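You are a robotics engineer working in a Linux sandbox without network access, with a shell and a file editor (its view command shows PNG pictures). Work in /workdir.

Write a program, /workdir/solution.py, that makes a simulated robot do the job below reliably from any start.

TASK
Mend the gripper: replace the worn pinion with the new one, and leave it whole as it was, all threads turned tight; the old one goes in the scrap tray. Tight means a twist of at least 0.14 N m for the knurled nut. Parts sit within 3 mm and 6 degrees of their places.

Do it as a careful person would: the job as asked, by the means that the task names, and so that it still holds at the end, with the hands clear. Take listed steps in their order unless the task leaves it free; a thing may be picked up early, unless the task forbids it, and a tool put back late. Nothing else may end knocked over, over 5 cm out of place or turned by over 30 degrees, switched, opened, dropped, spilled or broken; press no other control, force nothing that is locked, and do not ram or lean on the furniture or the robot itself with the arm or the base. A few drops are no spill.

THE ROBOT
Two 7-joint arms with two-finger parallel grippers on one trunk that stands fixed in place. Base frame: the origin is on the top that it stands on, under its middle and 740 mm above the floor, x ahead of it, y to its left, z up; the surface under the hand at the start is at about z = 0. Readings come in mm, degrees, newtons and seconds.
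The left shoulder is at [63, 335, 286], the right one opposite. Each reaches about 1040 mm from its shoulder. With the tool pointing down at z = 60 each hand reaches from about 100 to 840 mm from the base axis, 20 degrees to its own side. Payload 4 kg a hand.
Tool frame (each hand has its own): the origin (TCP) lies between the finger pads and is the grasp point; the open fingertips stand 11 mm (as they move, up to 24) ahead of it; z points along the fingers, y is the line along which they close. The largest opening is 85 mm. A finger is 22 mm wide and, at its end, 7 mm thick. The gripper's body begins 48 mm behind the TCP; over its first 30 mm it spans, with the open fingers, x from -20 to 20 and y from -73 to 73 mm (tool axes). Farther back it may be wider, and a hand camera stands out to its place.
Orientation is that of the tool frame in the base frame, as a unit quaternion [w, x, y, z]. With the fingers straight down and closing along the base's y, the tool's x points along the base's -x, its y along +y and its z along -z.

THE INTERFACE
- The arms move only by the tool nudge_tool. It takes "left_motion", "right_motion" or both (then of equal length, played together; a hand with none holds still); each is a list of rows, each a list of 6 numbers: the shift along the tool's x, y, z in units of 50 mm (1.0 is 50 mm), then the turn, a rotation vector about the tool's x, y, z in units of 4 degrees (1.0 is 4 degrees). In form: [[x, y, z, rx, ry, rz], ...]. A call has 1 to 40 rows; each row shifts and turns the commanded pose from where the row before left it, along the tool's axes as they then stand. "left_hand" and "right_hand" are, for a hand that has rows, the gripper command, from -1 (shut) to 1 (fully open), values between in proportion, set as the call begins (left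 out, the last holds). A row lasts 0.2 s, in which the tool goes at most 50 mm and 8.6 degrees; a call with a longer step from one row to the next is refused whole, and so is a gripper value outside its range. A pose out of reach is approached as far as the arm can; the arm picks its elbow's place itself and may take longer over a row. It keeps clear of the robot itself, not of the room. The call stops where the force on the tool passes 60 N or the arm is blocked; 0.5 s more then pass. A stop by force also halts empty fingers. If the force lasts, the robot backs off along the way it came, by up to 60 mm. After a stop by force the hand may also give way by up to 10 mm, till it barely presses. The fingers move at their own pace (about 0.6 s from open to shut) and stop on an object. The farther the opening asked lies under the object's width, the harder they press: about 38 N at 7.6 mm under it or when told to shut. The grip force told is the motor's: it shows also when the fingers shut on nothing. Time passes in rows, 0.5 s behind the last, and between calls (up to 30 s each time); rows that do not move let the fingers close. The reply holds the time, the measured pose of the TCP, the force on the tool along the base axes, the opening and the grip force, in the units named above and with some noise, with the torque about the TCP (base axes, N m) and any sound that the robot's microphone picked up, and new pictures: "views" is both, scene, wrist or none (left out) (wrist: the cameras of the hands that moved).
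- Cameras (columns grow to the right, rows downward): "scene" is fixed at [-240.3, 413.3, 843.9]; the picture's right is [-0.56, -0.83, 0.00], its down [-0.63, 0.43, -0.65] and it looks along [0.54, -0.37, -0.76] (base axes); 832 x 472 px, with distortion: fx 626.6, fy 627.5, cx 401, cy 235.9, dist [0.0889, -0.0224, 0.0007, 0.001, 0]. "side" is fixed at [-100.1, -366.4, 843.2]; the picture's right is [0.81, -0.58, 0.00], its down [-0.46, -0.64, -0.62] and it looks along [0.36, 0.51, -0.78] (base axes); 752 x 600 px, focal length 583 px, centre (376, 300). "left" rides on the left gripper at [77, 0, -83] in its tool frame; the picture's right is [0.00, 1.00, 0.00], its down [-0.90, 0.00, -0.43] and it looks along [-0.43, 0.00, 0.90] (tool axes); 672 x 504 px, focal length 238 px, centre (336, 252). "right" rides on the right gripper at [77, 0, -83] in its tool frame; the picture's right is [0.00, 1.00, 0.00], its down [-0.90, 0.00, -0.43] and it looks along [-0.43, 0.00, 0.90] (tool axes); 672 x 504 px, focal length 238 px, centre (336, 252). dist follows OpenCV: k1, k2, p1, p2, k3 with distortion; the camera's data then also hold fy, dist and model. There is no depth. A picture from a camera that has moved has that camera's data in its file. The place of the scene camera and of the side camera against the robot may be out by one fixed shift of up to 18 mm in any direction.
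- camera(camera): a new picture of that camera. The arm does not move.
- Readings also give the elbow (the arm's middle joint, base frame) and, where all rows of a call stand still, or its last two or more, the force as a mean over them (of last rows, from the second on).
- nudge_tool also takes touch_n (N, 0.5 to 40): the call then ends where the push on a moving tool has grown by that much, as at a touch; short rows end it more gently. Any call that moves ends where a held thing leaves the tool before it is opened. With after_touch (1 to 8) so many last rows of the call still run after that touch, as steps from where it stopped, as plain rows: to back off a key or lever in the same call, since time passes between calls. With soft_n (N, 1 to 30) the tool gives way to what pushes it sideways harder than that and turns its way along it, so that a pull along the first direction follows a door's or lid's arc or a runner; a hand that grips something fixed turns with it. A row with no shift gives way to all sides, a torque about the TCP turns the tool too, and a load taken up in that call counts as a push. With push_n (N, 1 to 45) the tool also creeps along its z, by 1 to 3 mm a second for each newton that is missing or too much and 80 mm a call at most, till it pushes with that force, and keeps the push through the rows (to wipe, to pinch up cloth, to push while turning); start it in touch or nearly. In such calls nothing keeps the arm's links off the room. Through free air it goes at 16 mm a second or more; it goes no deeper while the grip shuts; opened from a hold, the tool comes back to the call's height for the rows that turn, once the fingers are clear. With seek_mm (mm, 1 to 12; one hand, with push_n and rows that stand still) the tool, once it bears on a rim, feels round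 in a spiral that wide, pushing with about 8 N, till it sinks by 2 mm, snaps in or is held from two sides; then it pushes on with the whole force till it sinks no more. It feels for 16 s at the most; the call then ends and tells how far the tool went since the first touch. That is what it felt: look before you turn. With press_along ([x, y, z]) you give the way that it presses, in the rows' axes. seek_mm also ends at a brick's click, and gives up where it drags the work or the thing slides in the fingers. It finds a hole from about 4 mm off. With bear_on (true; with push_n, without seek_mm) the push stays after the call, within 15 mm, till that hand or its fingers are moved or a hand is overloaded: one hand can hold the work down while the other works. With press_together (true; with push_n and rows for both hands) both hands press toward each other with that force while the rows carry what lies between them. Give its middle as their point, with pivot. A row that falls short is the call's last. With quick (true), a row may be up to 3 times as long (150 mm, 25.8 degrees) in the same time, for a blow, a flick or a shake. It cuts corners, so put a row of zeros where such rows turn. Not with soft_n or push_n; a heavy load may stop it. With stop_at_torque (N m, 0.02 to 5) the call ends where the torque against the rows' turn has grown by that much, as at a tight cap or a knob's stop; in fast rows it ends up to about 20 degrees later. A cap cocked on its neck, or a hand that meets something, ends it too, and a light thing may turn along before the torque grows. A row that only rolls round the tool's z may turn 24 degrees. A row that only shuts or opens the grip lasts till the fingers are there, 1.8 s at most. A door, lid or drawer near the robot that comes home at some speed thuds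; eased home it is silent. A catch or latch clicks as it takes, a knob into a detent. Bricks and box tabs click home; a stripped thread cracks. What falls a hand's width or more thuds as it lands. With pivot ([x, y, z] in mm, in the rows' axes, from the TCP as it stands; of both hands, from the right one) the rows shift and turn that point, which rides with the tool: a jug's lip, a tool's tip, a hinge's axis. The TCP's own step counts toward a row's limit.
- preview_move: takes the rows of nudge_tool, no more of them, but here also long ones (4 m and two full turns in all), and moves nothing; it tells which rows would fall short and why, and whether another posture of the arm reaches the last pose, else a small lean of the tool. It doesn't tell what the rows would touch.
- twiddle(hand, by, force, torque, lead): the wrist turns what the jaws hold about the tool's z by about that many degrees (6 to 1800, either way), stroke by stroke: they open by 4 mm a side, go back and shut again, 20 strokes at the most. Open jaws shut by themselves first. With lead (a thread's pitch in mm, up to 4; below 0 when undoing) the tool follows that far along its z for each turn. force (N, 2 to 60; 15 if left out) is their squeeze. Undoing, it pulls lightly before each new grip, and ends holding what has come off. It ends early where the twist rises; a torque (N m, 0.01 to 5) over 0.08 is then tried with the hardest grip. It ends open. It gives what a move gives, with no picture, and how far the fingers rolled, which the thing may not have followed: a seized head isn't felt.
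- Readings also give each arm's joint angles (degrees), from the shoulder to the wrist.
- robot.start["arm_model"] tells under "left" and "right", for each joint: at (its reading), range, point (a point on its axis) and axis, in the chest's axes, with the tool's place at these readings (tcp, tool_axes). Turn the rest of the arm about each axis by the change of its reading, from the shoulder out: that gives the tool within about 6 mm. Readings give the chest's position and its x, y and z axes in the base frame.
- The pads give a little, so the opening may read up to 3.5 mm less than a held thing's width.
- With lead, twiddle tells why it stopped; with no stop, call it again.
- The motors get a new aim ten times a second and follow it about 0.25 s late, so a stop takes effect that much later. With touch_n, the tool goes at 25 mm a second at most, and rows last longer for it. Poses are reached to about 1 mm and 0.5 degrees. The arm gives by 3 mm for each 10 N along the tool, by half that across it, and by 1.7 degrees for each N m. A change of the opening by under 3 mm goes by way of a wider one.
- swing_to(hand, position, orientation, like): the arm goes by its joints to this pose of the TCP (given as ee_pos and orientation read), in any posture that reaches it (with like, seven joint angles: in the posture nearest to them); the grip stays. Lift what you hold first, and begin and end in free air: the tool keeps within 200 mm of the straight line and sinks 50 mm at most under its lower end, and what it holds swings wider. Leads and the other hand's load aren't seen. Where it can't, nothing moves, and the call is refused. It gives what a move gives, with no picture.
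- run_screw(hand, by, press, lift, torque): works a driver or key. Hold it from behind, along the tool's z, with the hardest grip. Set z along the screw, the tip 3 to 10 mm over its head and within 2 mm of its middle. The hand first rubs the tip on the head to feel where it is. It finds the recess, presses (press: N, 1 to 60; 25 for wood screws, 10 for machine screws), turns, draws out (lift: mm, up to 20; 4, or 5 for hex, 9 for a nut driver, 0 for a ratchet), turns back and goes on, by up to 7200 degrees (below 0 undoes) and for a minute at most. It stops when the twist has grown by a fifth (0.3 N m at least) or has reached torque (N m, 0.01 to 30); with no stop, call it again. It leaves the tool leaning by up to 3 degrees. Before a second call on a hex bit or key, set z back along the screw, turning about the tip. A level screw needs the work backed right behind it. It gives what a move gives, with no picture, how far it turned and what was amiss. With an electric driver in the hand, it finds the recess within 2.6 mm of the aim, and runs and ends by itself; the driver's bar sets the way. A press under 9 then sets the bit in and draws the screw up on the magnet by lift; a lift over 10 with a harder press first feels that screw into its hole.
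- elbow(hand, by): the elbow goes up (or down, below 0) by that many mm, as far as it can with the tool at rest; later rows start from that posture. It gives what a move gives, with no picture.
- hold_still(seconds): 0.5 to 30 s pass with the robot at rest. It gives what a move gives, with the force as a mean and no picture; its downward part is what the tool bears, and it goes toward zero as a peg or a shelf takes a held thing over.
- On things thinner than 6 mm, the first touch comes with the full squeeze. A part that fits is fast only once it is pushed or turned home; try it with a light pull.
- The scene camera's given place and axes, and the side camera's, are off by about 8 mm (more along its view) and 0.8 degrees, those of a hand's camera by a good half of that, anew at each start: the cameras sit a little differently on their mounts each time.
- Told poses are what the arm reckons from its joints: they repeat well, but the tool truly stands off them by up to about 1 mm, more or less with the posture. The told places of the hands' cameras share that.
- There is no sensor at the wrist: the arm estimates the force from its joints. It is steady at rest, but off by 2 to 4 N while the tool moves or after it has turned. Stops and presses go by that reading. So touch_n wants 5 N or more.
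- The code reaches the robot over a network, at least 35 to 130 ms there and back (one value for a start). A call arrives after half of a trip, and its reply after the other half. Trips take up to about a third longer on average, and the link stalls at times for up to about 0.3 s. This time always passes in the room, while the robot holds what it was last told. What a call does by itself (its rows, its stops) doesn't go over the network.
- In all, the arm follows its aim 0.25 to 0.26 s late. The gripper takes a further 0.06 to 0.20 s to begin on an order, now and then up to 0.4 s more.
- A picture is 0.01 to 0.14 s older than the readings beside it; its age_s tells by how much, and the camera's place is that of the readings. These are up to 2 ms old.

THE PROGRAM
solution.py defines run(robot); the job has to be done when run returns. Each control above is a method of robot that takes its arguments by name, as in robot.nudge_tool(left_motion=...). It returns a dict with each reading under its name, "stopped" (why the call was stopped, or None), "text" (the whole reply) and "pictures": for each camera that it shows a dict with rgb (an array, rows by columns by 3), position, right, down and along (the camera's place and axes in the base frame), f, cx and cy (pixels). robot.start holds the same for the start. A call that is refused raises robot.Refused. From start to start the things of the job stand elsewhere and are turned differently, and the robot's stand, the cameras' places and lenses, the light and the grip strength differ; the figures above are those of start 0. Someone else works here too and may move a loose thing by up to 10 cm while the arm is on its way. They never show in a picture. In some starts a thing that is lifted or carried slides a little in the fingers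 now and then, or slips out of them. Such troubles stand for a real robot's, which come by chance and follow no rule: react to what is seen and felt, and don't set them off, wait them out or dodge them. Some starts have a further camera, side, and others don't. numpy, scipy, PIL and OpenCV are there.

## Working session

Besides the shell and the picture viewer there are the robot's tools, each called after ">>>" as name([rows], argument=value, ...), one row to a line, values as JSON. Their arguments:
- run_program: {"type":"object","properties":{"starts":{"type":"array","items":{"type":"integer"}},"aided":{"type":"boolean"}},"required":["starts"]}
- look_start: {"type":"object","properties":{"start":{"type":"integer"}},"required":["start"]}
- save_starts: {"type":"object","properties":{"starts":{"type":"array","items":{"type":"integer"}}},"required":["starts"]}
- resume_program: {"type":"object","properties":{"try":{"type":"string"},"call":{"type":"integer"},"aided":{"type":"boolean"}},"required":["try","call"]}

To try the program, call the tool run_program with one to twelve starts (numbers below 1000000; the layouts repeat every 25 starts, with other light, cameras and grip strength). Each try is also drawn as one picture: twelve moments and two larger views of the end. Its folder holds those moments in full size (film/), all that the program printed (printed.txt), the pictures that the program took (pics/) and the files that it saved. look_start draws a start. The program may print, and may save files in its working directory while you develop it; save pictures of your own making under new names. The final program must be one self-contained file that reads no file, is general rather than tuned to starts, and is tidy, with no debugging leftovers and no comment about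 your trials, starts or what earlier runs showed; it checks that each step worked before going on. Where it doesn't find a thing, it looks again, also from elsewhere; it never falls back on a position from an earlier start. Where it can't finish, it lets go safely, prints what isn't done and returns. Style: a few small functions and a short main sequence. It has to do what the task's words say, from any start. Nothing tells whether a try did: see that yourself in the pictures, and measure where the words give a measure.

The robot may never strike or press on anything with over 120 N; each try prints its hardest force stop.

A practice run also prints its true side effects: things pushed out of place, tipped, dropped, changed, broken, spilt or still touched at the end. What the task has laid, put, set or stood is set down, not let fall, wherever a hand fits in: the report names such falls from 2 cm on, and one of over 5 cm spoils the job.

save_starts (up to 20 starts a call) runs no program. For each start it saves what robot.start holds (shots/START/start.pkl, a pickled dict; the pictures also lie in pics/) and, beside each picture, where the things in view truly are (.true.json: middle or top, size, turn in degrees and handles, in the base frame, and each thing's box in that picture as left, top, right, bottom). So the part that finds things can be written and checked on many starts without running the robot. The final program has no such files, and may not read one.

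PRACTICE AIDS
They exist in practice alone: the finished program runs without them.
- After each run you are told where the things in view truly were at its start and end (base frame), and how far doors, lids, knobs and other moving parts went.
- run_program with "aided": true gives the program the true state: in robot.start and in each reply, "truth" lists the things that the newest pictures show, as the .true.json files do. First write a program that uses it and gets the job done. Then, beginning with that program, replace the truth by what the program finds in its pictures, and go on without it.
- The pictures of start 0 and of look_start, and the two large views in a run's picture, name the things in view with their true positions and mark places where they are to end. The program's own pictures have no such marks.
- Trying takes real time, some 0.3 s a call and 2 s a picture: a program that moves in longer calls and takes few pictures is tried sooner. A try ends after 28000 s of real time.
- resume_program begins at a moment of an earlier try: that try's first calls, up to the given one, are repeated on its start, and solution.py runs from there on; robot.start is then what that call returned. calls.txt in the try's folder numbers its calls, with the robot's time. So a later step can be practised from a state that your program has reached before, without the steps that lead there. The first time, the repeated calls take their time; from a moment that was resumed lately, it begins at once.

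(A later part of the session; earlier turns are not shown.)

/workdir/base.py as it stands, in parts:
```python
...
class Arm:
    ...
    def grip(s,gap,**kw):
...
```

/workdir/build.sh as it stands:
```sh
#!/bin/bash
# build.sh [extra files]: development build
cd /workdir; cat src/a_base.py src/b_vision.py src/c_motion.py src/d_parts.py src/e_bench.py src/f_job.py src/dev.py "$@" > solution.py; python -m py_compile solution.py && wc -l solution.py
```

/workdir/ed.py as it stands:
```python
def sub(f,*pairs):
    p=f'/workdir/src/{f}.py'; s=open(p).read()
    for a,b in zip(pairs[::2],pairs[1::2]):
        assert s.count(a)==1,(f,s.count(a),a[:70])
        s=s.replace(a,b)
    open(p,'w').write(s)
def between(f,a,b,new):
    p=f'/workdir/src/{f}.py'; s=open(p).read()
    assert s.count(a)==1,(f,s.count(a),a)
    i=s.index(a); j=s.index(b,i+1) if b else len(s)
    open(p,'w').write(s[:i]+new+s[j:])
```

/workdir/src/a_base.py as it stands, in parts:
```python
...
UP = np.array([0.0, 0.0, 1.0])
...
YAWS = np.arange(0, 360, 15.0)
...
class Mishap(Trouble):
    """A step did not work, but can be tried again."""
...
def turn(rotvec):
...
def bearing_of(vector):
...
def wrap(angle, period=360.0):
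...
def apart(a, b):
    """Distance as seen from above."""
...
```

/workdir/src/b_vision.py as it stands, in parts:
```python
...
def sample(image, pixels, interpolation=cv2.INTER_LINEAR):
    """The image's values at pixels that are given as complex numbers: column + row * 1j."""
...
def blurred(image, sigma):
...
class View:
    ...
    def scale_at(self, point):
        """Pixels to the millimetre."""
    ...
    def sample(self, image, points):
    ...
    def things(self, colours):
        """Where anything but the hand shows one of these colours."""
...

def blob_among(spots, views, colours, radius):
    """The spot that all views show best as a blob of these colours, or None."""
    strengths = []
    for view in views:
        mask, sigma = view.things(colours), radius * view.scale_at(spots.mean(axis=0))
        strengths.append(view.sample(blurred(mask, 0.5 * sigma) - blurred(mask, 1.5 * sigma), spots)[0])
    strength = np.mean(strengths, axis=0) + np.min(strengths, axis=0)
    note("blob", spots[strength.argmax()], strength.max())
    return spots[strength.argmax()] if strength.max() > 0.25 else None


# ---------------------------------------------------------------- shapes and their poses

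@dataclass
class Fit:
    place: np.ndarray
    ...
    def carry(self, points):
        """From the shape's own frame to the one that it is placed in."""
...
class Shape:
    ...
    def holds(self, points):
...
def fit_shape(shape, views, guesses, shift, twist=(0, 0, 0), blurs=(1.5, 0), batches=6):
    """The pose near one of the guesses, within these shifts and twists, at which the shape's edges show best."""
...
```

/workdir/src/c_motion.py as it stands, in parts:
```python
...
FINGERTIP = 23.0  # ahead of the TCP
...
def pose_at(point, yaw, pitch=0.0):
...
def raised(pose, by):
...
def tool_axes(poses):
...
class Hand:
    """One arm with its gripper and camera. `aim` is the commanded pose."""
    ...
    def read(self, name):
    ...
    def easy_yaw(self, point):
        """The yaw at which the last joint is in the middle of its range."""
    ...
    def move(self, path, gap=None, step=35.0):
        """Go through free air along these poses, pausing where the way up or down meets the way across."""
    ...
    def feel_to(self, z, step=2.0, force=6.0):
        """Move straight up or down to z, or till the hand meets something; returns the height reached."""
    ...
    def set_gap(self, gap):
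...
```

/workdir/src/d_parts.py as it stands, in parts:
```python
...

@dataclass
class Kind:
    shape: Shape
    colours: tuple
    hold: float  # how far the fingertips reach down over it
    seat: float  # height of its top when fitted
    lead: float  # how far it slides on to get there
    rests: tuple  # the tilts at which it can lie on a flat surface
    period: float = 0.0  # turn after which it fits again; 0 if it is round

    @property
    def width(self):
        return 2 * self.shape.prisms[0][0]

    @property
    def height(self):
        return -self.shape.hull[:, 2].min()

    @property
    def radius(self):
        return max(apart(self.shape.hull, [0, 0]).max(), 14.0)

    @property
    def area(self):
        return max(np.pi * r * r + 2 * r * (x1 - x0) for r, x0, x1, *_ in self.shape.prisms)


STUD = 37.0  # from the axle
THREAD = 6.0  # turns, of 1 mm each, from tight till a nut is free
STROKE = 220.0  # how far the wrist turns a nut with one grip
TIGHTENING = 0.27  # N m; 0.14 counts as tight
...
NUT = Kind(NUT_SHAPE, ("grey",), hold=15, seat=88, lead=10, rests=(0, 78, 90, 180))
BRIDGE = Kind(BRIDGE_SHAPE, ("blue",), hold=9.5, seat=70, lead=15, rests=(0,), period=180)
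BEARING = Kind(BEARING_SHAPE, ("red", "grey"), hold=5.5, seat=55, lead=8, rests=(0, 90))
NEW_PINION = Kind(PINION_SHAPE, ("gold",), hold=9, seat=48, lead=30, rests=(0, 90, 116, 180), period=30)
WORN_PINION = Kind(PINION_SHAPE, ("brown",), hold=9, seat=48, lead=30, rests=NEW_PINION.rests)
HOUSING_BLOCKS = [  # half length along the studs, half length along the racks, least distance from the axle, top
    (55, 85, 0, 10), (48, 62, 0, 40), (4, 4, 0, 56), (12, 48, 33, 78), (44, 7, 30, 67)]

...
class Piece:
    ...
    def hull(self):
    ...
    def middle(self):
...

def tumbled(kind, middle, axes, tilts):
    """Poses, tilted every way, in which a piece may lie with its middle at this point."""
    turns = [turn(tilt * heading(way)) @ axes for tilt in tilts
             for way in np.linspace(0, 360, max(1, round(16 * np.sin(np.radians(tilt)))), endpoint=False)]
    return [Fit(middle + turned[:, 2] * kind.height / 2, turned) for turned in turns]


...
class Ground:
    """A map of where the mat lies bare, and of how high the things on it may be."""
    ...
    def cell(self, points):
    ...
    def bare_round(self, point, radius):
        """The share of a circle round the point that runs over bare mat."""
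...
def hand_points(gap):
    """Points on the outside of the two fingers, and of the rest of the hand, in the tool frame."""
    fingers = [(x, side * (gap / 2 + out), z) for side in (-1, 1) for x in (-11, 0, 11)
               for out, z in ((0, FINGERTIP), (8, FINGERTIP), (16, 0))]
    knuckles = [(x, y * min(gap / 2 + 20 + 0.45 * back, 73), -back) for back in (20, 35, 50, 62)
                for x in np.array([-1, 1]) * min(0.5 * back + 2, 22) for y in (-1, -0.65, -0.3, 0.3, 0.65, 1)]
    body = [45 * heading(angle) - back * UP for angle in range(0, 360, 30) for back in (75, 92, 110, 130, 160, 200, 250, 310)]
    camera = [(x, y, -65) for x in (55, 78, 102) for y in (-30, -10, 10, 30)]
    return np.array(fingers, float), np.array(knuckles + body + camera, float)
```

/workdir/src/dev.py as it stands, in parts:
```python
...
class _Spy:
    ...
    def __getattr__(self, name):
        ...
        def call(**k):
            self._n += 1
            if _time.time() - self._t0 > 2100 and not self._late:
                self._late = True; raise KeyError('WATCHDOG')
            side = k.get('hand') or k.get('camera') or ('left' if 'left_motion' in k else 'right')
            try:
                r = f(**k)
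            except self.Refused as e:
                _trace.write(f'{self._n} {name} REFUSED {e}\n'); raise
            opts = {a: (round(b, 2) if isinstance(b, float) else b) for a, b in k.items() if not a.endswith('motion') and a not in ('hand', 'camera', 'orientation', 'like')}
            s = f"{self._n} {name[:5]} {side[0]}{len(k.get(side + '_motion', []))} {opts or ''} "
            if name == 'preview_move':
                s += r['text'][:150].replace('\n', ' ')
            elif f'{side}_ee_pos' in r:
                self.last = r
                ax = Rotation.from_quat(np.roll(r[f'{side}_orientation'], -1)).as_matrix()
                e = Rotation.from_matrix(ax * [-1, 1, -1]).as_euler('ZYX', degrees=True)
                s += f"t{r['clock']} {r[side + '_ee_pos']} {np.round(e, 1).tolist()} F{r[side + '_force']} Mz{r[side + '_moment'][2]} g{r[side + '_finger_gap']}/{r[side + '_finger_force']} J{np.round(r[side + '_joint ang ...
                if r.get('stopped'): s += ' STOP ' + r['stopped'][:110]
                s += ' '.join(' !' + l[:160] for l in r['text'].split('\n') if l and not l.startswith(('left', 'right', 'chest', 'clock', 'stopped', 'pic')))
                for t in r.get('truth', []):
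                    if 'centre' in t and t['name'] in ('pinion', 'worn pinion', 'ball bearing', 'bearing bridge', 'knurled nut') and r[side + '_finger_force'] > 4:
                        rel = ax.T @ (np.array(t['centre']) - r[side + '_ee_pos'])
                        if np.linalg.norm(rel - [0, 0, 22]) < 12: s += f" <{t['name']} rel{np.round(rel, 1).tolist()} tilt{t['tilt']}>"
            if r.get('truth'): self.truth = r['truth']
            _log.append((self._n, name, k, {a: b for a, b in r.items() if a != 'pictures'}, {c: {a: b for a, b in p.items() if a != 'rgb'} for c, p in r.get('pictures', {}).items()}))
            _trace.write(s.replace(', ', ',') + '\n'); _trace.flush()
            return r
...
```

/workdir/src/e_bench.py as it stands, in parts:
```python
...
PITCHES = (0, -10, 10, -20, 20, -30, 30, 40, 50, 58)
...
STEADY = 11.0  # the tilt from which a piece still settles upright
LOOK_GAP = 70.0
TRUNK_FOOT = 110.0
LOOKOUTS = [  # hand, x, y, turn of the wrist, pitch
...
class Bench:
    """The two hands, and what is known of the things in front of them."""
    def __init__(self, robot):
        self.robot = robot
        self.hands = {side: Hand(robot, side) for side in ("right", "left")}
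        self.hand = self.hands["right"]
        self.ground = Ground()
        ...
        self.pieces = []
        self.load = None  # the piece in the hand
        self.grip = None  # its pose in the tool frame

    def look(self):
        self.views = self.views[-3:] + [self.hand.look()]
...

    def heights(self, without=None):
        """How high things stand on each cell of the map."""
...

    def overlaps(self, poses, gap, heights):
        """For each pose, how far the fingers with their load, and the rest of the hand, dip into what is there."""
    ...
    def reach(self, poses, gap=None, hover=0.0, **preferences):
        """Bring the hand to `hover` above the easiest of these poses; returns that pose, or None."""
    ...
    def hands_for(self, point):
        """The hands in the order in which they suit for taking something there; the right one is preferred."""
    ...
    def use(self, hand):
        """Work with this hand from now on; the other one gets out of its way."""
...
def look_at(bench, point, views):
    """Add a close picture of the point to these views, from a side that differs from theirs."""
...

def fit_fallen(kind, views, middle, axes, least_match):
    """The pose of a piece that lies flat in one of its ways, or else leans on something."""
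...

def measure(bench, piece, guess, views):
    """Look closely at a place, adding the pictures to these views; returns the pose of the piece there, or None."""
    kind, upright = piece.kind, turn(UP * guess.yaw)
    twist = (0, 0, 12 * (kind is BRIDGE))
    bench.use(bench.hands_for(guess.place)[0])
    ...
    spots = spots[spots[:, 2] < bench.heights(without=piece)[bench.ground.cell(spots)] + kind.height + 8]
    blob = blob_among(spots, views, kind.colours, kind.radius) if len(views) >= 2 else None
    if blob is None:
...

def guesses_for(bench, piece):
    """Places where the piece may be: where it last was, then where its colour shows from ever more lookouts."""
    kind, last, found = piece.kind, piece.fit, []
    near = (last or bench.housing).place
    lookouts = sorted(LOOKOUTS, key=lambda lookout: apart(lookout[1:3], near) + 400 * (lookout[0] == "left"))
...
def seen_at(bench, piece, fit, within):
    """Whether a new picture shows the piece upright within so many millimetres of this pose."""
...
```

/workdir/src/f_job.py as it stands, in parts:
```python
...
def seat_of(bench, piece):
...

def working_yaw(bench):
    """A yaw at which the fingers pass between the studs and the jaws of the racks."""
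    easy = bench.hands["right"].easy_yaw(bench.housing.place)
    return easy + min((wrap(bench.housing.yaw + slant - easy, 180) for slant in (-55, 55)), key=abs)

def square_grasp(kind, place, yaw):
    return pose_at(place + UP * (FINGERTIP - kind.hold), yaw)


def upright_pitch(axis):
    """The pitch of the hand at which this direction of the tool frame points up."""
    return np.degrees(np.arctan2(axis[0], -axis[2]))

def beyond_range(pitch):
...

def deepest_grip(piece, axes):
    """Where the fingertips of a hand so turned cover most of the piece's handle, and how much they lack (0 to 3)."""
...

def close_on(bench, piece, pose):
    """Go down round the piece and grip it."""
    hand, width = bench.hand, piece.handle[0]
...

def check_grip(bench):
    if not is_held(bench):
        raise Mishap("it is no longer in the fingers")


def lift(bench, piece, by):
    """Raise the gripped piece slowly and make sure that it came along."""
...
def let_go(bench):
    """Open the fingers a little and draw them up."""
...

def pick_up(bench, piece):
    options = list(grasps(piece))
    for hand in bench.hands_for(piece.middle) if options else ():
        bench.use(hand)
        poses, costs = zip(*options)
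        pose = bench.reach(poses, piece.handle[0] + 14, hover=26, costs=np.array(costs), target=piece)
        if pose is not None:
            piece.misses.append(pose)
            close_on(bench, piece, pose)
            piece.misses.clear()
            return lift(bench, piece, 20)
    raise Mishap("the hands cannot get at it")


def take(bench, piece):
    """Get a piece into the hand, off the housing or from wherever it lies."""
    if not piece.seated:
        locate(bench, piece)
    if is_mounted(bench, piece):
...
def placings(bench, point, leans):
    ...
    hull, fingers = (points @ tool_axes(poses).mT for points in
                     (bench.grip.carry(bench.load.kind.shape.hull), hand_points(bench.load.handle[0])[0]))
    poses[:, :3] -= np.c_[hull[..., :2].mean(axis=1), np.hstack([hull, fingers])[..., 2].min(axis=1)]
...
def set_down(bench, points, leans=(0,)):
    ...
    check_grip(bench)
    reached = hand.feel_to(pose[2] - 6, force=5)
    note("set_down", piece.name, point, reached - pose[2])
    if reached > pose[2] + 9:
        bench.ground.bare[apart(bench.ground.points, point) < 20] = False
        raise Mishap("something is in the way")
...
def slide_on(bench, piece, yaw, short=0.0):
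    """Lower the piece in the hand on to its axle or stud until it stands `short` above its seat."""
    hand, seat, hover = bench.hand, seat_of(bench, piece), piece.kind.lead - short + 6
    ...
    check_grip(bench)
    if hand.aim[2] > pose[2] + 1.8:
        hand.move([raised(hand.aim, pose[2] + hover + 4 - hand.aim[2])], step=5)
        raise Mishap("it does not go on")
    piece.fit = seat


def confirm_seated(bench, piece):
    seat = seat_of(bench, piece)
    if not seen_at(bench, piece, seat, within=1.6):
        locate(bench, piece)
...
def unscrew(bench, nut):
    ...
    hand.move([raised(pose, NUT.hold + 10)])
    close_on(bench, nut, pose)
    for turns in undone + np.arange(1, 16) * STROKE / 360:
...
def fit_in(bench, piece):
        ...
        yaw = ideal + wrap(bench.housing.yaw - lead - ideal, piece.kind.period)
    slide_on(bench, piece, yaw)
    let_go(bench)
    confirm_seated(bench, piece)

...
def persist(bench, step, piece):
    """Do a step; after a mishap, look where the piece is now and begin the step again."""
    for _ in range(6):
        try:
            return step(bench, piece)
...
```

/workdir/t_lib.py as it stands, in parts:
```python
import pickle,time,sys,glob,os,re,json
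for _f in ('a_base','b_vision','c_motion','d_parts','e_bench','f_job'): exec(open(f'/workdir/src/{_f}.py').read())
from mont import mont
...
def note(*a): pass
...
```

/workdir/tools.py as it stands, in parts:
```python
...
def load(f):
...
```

View /workdir/v/m.png

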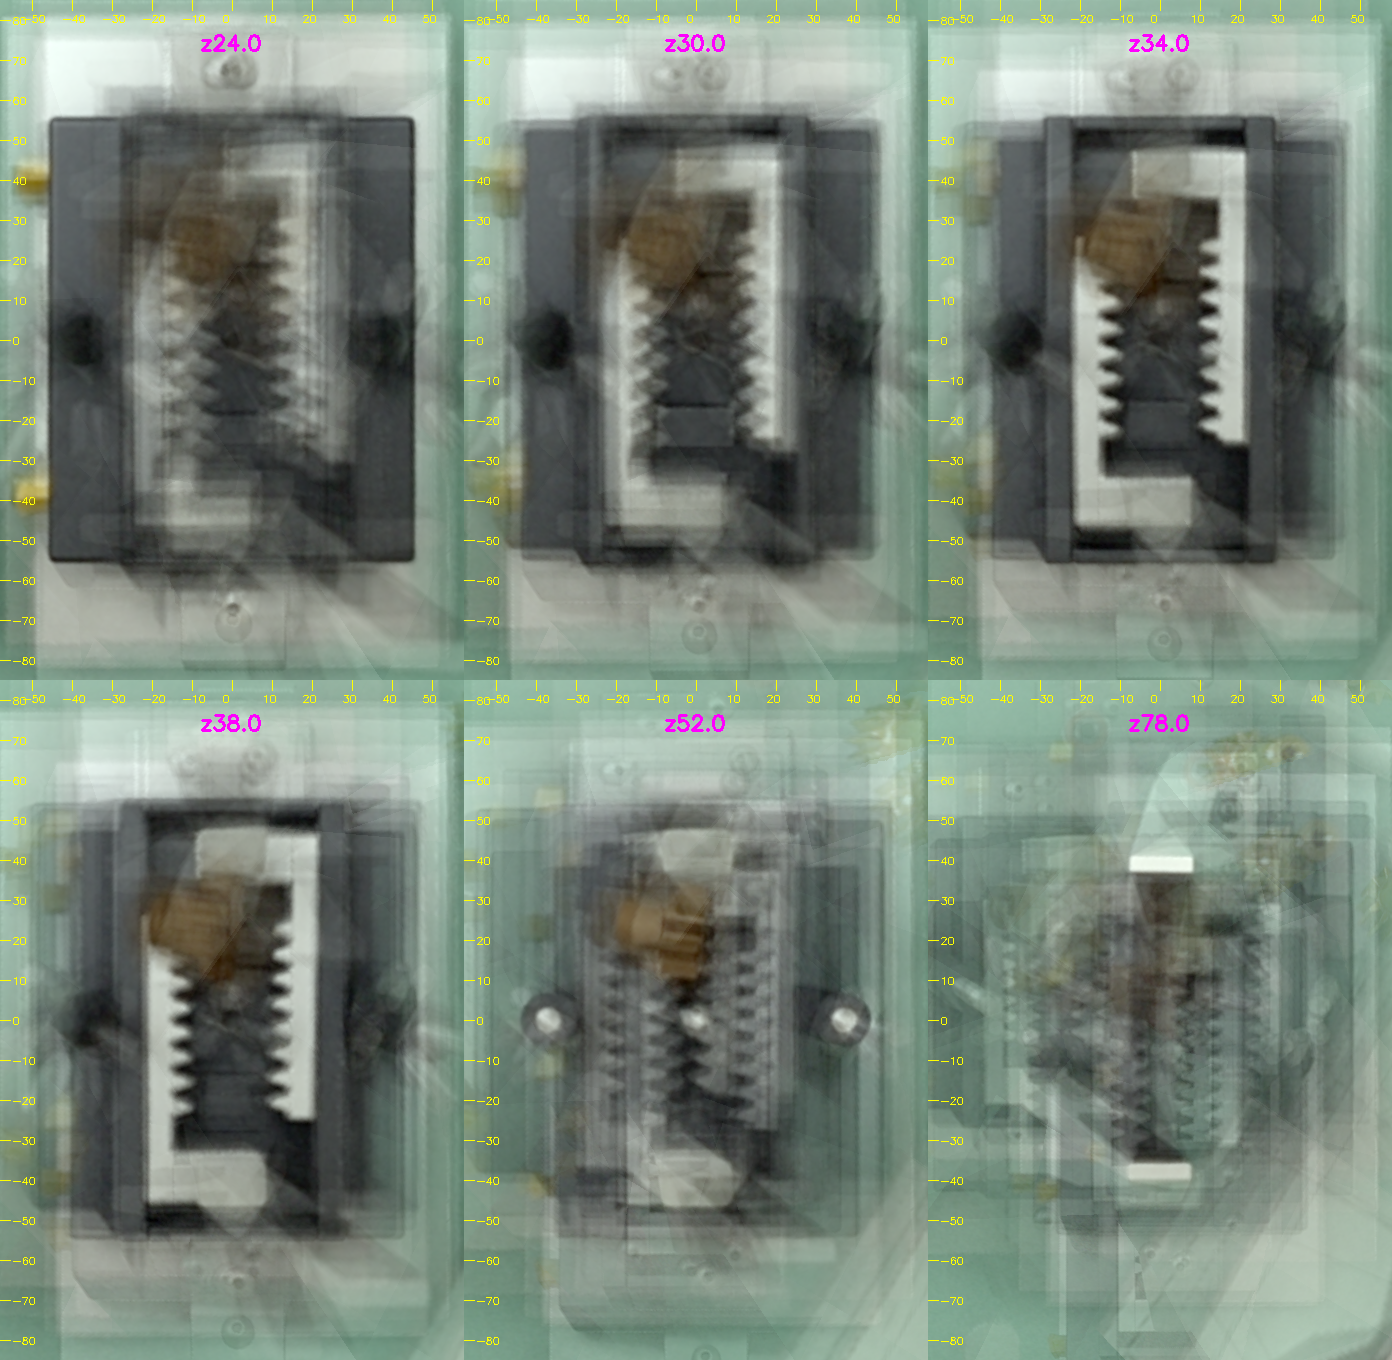

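```bash
cd /workdir && cp -r src src_v2 && python - <<'E'
from ed import *
between('d_parts','HOUSING_BLOCKS = [','\n\n\n@dataclass\nclass Piece','''HOUSING_BLOCKS = [  # half length along the studs, half length along the racks, least distance from the axle, top
    (55, 85, 0, 10), (46, 56, 0, 24), (29, 56, 0, 36), (44, 7, 30, 52), (4, 4, 0, 56), (40, 3, 34, 68), (8, 48, 36, 78)]''')
between('d_parts','''    @property
    def handle(self):''','\n\n\ndef tumbled','''    def handles(self):
        """Ways to grip it, each a width, the points to be covered and yaws: across its uppermost part, or end to end."""
        kind, fit = self.kind, self.fit
        sine, cosine, way = np.sin(np.radians(fit.tilt)), np.cos(np.radians(fit.tilt)), bearing_of(fit.axes[:, 2])
        radius, _, _, *ends = max(kind.shape.prisms, key=lambda prism: sine * prism[0] + max(cosine * z for z in prism[3:]))
        yaws = YAWS
        if sine > 0.17:
            yaws = way + np.array([0, 30, 150, 180, 210, 330])
        elif kind.period:
            yaws = np.unique([fit.yaw + (slant + np.arange(0, 360, kind.period)) % 360 for slant in (-SLANT, SLANT)])
        across = 2 * radius, fit.carry(np.outer(np.linspace(*ends, 7), UP)), yaws
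        return [across, (kind.height, self.middle[None], way + np.array([90, 270]))][:1 + (sine > 0.8)]''')
sub('d_parts','STUD = 37.0  # from the axle\n','STUD = 37.0  # from the axle\nSLANT = 60.0  # of the hand against the housing, at which the fingers pass between the studs and the jaws\n',
 'for side in (-1, 1) for x in (-11, 0, 11)','for side in (-1, 1) for x in np.linspace(-11, 11, 5)')
sub('e_bench','''        self.grip = None  # its pose in the tool frame
''','''        self.grip = None  # its pose in the tool frame
        self.width = 0.0  # and its width between the fingers
''')
between('e_bench','    def heights(self, without=None):','    def overlaps','''    def relief(self):
        """How high the housing and the trunk's foot with its bracket stand on each cell of the map."""
        points, heights = self.ground.points, np.zeros(Ground.CELLS)
        if self.housing is not None:
            x, y, _ = np.abs((points - self.housing.place) @ self.housing.axes).transpose(2, 0, 1)
            for half_x, half_y, inner, top in HOUSING_BLOCKS:
                heights[(x < half_x) & (y < half_y) & (np.hypot(x, y) >= inner)] = top
        heights[(apart(points, [0, 0]) < 54) | ((points[..., 0] < 78) & (abs(points[..., 1]) < 36))] = TRUNK_FOOT
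        return heights

    def heights(self, without=None):
        """How high anything may stand on each cell of the map."""
        points, heights, relief = self.ground.points, self.ground.heights(), self.relief()
        if without is not None and without.fit is not None:
            heights[(apart(points, without.middle) < without.kind.radius + 14) & (heights <= Ground.CLUTTER)] = 0
        heights = np.where(relief > 0, relief, heights)
        for piece in self.pieces:
            if piece.fit is not None and piece is not without and piece is not self.load:
                under = apart(points, piece.middle) < piece.kind.radius
                heights[under] = np.maximum(heights[under], piece.hull[:, 2].max())
        return ndimage.maximum_filter(heights, 3)

''')
between('b_vision','def blob_among','\n\n\n# ---------------------------------------------------------------- shapes','''def blob_among(spots, views, colours, radius):
    """The spot that all views show best as a blob of these colours, and its strength: 1.3 for a lone full one."""
    strengths = []
    for view in views:
        mask, sigma = view.things(colours), radius * view.scale_at(spots.mean(axis=0))
        strengths.append(view.sample(blurred(mask, 0.5 * sigma) - blurred(mask, 1.5 * sigma), spots)[0])
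    strength = np.mean(strengths, axis=0) + np.min(strengths, axis=0)
    note("blob", spots[strength.argmax()], strength.max())
    return spots[strength.argmax()], strength.max()''')
between('e_bench','def fit_fallen','\n\n\ndef measure','''def fit_fallen(kind, views, middle, axes):
    """The pose of a piece that lies flat in one of its ways or, if that fits clearly better, leans on something."""
    fits = []
    for tilts, lean in ((kind.rests, 0), (np.arange(0, max(45, *kind.rests) + 1, 22.5), 13)):
        fit = fit_shape(kind.shape, views, tumbled(kind, middle, axes, tilts), (7, 7, 8), (lean, lean, 13), (3, 1.5), batches=2)
        fits.append(fit_shape(kind.shape, views, [fit], (2, 2, 2), (0.6 * lean, 0.6 * lean, 5), (1.5, 1), batches=2))
        note("fallen", fits[-1].place, fits[-1].axes[:, 2], fits[-1].match)
    fit = fits[int(fits[1].match > fits[0].match + 0.03)]
    return fit if fit.tilt > 7 else Fit(fit.place, turn(UP * fit.yaw), fit.match)''')
between('e_bench','    blob = blob_among(','\n\n\ndef guesses_for','''    blob, strength = blob_among(spots, views, kind.colours, kind.radius) if len(views) >= 2 else (None, 0)
    if strength < 0.25:
        return None
    fit = fit_shape(kind.shape, views, [Fit(blob + UP * kind.height / 2, upright)], (7, 7, 15), twist, batches=10)
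    if fit.match > 0.38:
        return fit
    look_at(bench, blob, views)
    fit = fit_fallen(kind, views, blob, upright)
    credit = 0.09 * bench.ground.bare_round(blob, kind.radius + 14) ** 2 + 0.35 * np.clip(strength - 0.75, 0, 0.35)
    return fit if fit.match + credit > 0.32 else None''')

between('f_job','def working_yaw','\n\n\ndef square_grasp','''def working_yaw(bench):
    easy = bench.hands["right"].easy_yaw(bench.housing.place)
    return easy + min((wrap(bench.housing.yaw + slant - easy, 180) for slant in (-SLANT, SLANT)), key=abs)''')
between('f_job','def deepest_grip','\n\n\ndef check_grip','''def deepest_grip(piece, width, core, axes, floor):
    """Where the fingertips of a hand so turned cover most of the core's points, and how much they lack (0 to 3)."""
    tips = core.mean(axis=0) + np.mgrid[-12:13:2, 0:1, -5:10].reshape(3, -1).T @ axes.T
    opened = tips[:, None] + (hand_points(width + PLAY)[0] - FINGERTIP * UP) @ axes.T
    blocked = (opened[..., 2] < np.maximum(floor(opened), piece.hull[:, 2].min() + 1.4)).any(axis=1)
    pads = [(x, side * (width / 2 + 1.5), z) for x in range(-11, 12, 2) for side in (-1, 1) for z in (0, -5, -10, -15)]
    pads = (tips[:, None] + pads @ axes.T - piece.fit.place) @ piece.fit.axes
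    for margin in (-2, 2) if abs(axes[:, 1] @ piece.fit.axes[:, 2]) < 0.2 else ():
        blocked |= piece.kind.shape.holds(pads + margin * UP).any(axis=1)
    x, _, z = ((core - tips[:, None]) @ axes).T
    lacks = 3 - np.clip(np.minimum(11 - abs(x), -z), 0, 3).mean(axis=0) * ~blocked
    best = np.argmin(lacks + 0.02 * abs(x.mean(axis=0)) - 0.001 * z.mean(axis=0))
    return tips[best], lacks[best]


def grasps(bench, piece, width, core, yaws):
    """Poses that take a loose piece, with costs that favour a deep, square grip from which it can be stood up."""
    relief = ndimage.maximum_filter(bench.relief(), 2)
    for yaw, pitch in itertools.product(yaws, PITCHES):
        axes = tool_axes(pose_at(core[0], yaw, pitch))
        tip, lack = deepest_grip(piece, width, core, axes, lambda points: relief[bench.ground.cell(points)] + 1)
        pose, axis = pose_at(tip - FINGERTIP * axes[:, 2], yaw, pitch), piece.fit.axes[:, 2] @ axes
        level = upright_pitch(axis)
        effort = 0.3 * abs(level) + beyond_range(level) + 30 * (beyond_range(level) > STEADY) + 100 * abs(axis[1])
        if lack < 2.5:
            yield pose, 5 * lack + effort + 25 * sum(np.abs(wrap(pose - miss)).max() < 25 for miss in piece.misses)


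def close_on(bench, piece, pose, width):
    """Go down round the piece and grip it."""
    hand = bench.hand
    if hand.feel_to(pose[2], step=4, force=8) > pose[2] + 2.5:
        raise Mishap("the fingers met something on their way down")
    if not -4 < hand.set_gap(width - 9) - width < 1.7:
        raise Mishap("the fingers did not close on it")
    axes, bench.width = tool_axes(pose), width
    bench.grip = Fit((piece.fit.place - hand.read("ee_pos")) @ axes, axes.T @ piece.fit.axes)
    bench.grip.place[1] -= bench.grip.carry(-UP * piece.kind.height / 2)[1]  # the fingers centre it


def is_held(bench):
    hand = bench.hand
    return bench.load and hand.read("finger_force") > 5 and -4 < hand.read("finger_gap") - bench.width < 2.2''')
between('f_job','def pick_up','\n\n\ndef take(','''def pick_up(bench, piece):
    handles = piece.handles()
    for width, core, yaws in reversed(handles) if len(piece.misses) % 3 == 2 else handles:
        options = list(grasps(bench, piece, width, core, yaws))
        for hand in bench.hands_for(piece.middle) if options else ():
            bench.use(hand)
            poses, costs = zip(*options)
            pose = bench.reach(poses, width + PLAY, hover=26, costs=np.array(costs), target=piece)
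            if pose is not None:
                piece.misses.append(pose)
                close_on(bench, piece, pose, width)
                lift(bench, piece, 20)
                return piece.misses.clear()
    raise Mishap("the hands cannot get at it")''')
sub('f_job','''    """The pitch of the hand at which this direction of the tool frame points up."""
    return np.degrees(np.arctan2(axis[0], -axis[2]))''','''    """The pitch of the hand at which this direction of the tool frame points up; 0 if it runs from finger to finger."""
    return np.degrees(np.arctan2(axis[0], -axis[2])) * (abs(axis[1]) < 0.7)''',
'''    close_on(bench, piece, pose)
    lift(bench, piece, piece.kind.lead + 6)''','''    close_on(bench, piece, pose, piece.kind.width)
    lift(bench, piece, piece.kind.lead + 6)''',
'close_on(bench, nut, pose)','close_on(bench, nut, pose, NUT.width)',
'hand_points(bench.load.handle[0])','hand_points(bench.width)',
'''    reached = hand.feel_to(pose[2] - 6, force=5)
    note("set_down", piece.name, point, reached - pose[2])
    if reached > pose[2] + 9:
''','''    if hand.feel_to(pose[2] - 6, force=5) > pose[2] + 2:  # an early stop may be the arm's own friction
        hand.feel_to(pose[2] - 6, force=5)
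    note("set_down", piece.name, point, hand.aim[2] - pose[2])
    if hand.aim[2] > pose[2] + 10:
''',
'''    """Lower the piece in the hand on to its axle or stud until it stands `short` above its seat."""''',
'''    """Lower the piece in the hand on to its axle or stud, to `short` above its seat; returns how far it stays off that."""''',
'''    if hand.aim[2] > pose[2] + 1.8:
        hand.move([raised(hand.aim, pose[2] + hover + 4 - hand.aim[2])], step=5)
        raise Mishap("it does not go on")
    piece.fit = seat
''','''    if hand.aim[2] > pose[2] + min(piece.kind.lead / 3, 5):
        hand.move([raised(hand.aim, pose[2] + hover + 4 - hand.aim[2])], step=5)
        raise Mishap("it does not go on")
    piece.fit = seat
    return hand.aim[2] - pose[2]
''',
'''def confirm_seated(bench, piece):
    seat = seat_of(bench, piece)
    if not seen_at(''','''def confirm_seated(bench, piece, in_doubt=False):
    seat = seat_of(bench, piece)
    if in_doubt or not seen_at(''',
'''    slide_on(bench, piece, yaw)
    let_go(bench)
    confirm_seated(bench, piece)''','''    left_over = slide_on(bench, piece, yaw)
    let_go(bench)
    confirm_seated(bench, piece, in_doubt=left_over > 1.8)''',
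'for _ in range(6):\n        try:','for _ in range(8):\n        try:')
sub('e_bench','LOOK_GAP = 70.0\n','PLAY = 11.0  # how much wider than a loose piece the fingers open\nLOOK_GAP = 70.0\n')
E
cat > t_grasp.py <<'E'
from t_lib import *
class R: start={'chest position':[0,0,286],'arm_model':{s:{'point':[[60,y*330,-128.3],[63,y*334.5,0]]} for s,y in (('left',1),('right',-1))},'left_ee_pos':[400,400,300],'right_ee_pos':[400,-400,300],'left_orientation':[0,0,1,0],'right_orientation':[0,0,1,0]}
b=Bench(R); b.housing=Fit(np.array([165,85,0.]),turn(UP*26))
def show(p):
    t0=time.time()
    for width,core,yaws in p.handles():
        g=sorted(grasps(b,p,width,core,yaws),key=lambda x:x[1])
        print(p.name,'%.0f'%p.fit.tilt,'w',width,len(g),'%.1fs'%(time.time()-t0),end=' ')
        for pose,c in g[:5]:
            A=tool_axes(pose); tip=pose[:3]+23*A[:,2]; l=(tip-p.fit.place)@p.fit.axes
            print(f' y{pose[3]:.0f}p{pose[4]:.0f}:c{c:.0f} d{-l[2]:.1f} z{tip[2]:.1f}',end='')
        print()
if __name__=='__main__':
  for name,kind in dict(nut=NUT,pinion=NEW_PINION,bearing=BEARING,bridge=BRIDGE).items():
    for tilt in kind.rests:
        f=Fit(np.array([300,-100,0.]),turn([0,tilt,0])); f.place[2]=-f.carry(kind.shape.hull)[:,2].min()
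        show(Piece(name,kind,fit=f))
  ax=Rotation.align_vectors([[-.94,-.34,0]],[[0,0,1]])[0].as_matrix()
  show(Piece('worn',WORN_PINION,fit=Fit(np.array([135.4,98.8,43.8]),ax)))
  show(Piece('bearing',BEARING,fit=Fit(b.housing.carry(np.array([3,18,43.])),np.eye(3))))
E
python t_grasp.py
```

```text
nut 0 w 21.8 240 2.0s  y0p0:c0 d15.0 z15.0 y15p0:c0 d15.0 z15.0 y30p0:c0 d15.0 z15.0 y45p0:c0 d15.0 z15.0 y60p0:c0 d15.0 z15.0
nut 78 w 21.8 60 0.3s  y0p58:c6 d16.5 z12.2 y0p50:c9 d14.9 z9.8 y180p-30:c15 d14.3 z7.0 y180p-20:c17 d9.7 z5.3 y0p40:c18 d14.0 z9.1
nut 78 w 30.0 20 0.4s  y90p-20:c98 d15.6 z7.2 y90p20:c98 d15.6 z7.2 y90p58:c98 d14.6 z11.8 y270p-20:c98 d15.6 z7.2 y270p20:c98 d15.6 z7.2
nut 90 w 21.8 60 0.2s  y0p58:c11 d16.8 z11.2 y180p-30:c19 d10.2 z7.6 y0p50:c21 d13.2 z10.1 y180p-20:c31 d8.1 z5.3 y30p58:c60 d14.6 z11.7
nut 90 w 30.0 20 0.3s  y90p-10:c100 d15.0 z7.9 y90p10:c100 d15.0 z7.9 y90p-20:c100 d15.0 z8.1 y90p20:c100 d15.0 z8.1 y90p50:c100 d15.0 z10.5
nut 180 w 13.8 240 1.4s  y30p58:c161 d23.4 z23.4 y45p58:c161 d23.4 z23.4 y60p58:c161 d23.4 z23.4 y90p58:c161 d23.4 z23.4 y120p58:c161 d23.4 z23.4
pinion 0 w 15.8 120 1.0s  y210p0:c6 d9.4 z12.6 y0p0:c6 d9.4 z12.6 y30p0:c6 d9.4 z12.6 y60p0:c6 d9.4 z12.6 y90p0:c6 d9.4 z12.6
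pinion 90 w 27.0 60 0.3s  y0p58:c10 d24.8 z11.0 y180p-30:c18 d20.0 z8.3 y0p50:c20 d23.6 z10.5 y180p-20:c31 d18.7 z8.8 y30p58:c60 d23.1 z11.5
pinion 90 w 22.0 20 0.5s  y90p58:c100 d11.0 z11.9 y270p58:c100 d11.0 z11.9 y90p-10:c100 d11.0 z10.5 y90p10:c100 d11.0 z10.5 y90p-20:c100 d11.0 z10.7
pinion 116 w 27.0 60 0.4s  y0p58:c73 d20.2 z11.1 y180p-30:c82 d17.3 z10.9 y0p50:c84 d19.4 z10.5 y180p-20:c95 d16.6 z10.6 y0p40:c97 d18.2 z10.5
pinion 116 w 22.0 20 0.5s  y90p-10:c90 d9.7 z8.7 y90p10:c90 d9.7 z8.7 y90p-20:c90 d9.8 z8.9 y90p20:c90 d9.8 z8.9 y90p50:c90 d10.8 z11.3
pinion 180 w 27.0 120 0.7s  y180p58:c157 d13.8 z13.0 y210p58:c157 d13.8 z13.0 y240p58:c157 d13.8 z13.0 y270p58:c157 d13.8 z13.0 y300p58:c157 d13.8 z13.0
bearing 0 w 22 240 1.5s  y210p0:c7 d5.5 z1.5 y285p0:c7 d5.5 z1.5 y0p0:c7 d5.5 z1.5 y15p0:c7 d5.5 z1.5 y30p0:c7 d5.5 z1.5
bearing 90 w 22 60 0.4s  y0p58:c10 d10.7 z11.2 y180p-30:c18 d7.7 z7.7 y0p50:c20 d10.7 z10.2 y180p-20:c31 d5.2 z6.3 y30p58:c60 d9.7 z11.2
bearing 90 w 7.0 20 0.5s  y90p-10:c100 d3.5 z8.0 y90p10:c100 d3.5 z8.0 y90p-20:c100 d3.5 z8.2 y90p20:c100 d3.5 z8.2 y90p50:c100 d3.5 z10.6
bridge 0 w 29.6 40 0.4s  y60p0:c6 d9.5 z8.5 y120p0:c6 d9.5 z8.5 y300p0:c6 d9.5 z8.5 y240p0:c6 d9.5 z8.5 y120p-10:c9 d8.1 z9.9
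worn 90 w 27.0 1 0.4s  y20p58:c171 d4.1 z47.5
worn 90 w 22.0 20 0.5s  y110p0:c100 d11.0 z40.8 y110p58:c100 d11.0 z47.3 y110p-10:c100 d11.0 z40.8 y110p10:c100 d11.0 z40.8 y110p40:c100 d11.0 z44.1
bearing 0 w 22 96 1.3s  y75p0:c7 d5.5 z37.5 y90p0:c7 d5.5 z37.5 y105p0:c7 d5.5 z37.5 y120p0:c7 d5.5 z37.5 y135p0:c7 d5.5 z37.5
```

```bash
cd /workdir && python - <<'E'
from ed import *
between('f_job','def pick_up','\n\n\ndef take(','''def pick_up(bench, piece):
    ways = [(handle[0], *zip(*options)) for handle in piece.handles() if (options := list(grasps(bench, piece, *handle)))]
    for width, poses, costs in sorted(ways, key=lambda way: min(way[2])):
        for hand in bench.hands_for(piece.middle):
            bench.use(hand)
            pose = bench.reach(poses, width + PLAY, hover=26, costs=np.array(costs), target=piece)
            if pose is not None:
                piece.misses.append(pose)
                close_on(bench, piece, pose, width)
                lift(bench, piece, 20)
                return piece.misses.clear()
    raise Mishap("the hands cannot get at it")''')
sub('dev','> 2100 and','> 4500 and')
E
cat > x_inject.py <<'E'

# ---- fault injection (development only): let the load go in mid-carry; spoil the tooth phase
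_B = []
_init = Bench.__init__
def _new_init(self, robot):
    _init(self, robot); _B.append(self)
    _B.append(np.random.default_rng(int(robot.start['pictures']['right']['rgb'].sum()) + SALT))
Bench.__init__ = _new_init
SALT, DROPS, CHANCE = 0, 3, 0.3
_dropped = []
_move = Hand.move
def _new_move(self, path, gap=None, step=35.0):
    bench, rng = _B
    if bench.load and len(path) > 3 and len(_dropped) < DROPS and rng.random() < CHANCE and bench.load.name not in _dropped:
        near = [i for i, p in enumerate(path) if apart(p, bench.housing.place) < 70]
        k = rng.choice(near) if near and rng.random() < 0.75 else rng.integers(len(path))
        part = list(path[:k + 1]); part[-1] = part[-1] + np.r_[rng.uniform(-8, 8, 2), 0, 0, 0, 0]
        _move(self, part, gap, step)
        _dropped.append(bench.load.name)
        note('INJECT', bench.load.name, self.aim[:3], (self.aim[:3] - bench.housing.place) @ bench.housing.axes)
        self.set_gap(bench.width + 5)
        rest = list(path[k + 1:k + 3])
        if rest: _move(self, rest, gap, step)
        raise Mishap('dropped on purpose')
    return _move(self, path, gap, step)
Hand.move = _new_move
_tooth = tooth_yaw
def tooth_yaw(views, place):
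    off = _B[1].choice([0, 8, 15, -10, 12]); note('PHASE', off)
    return _tooth(views, place) + off
E
./build.sh x_inject.py
```

```text
1393 solution.py
```

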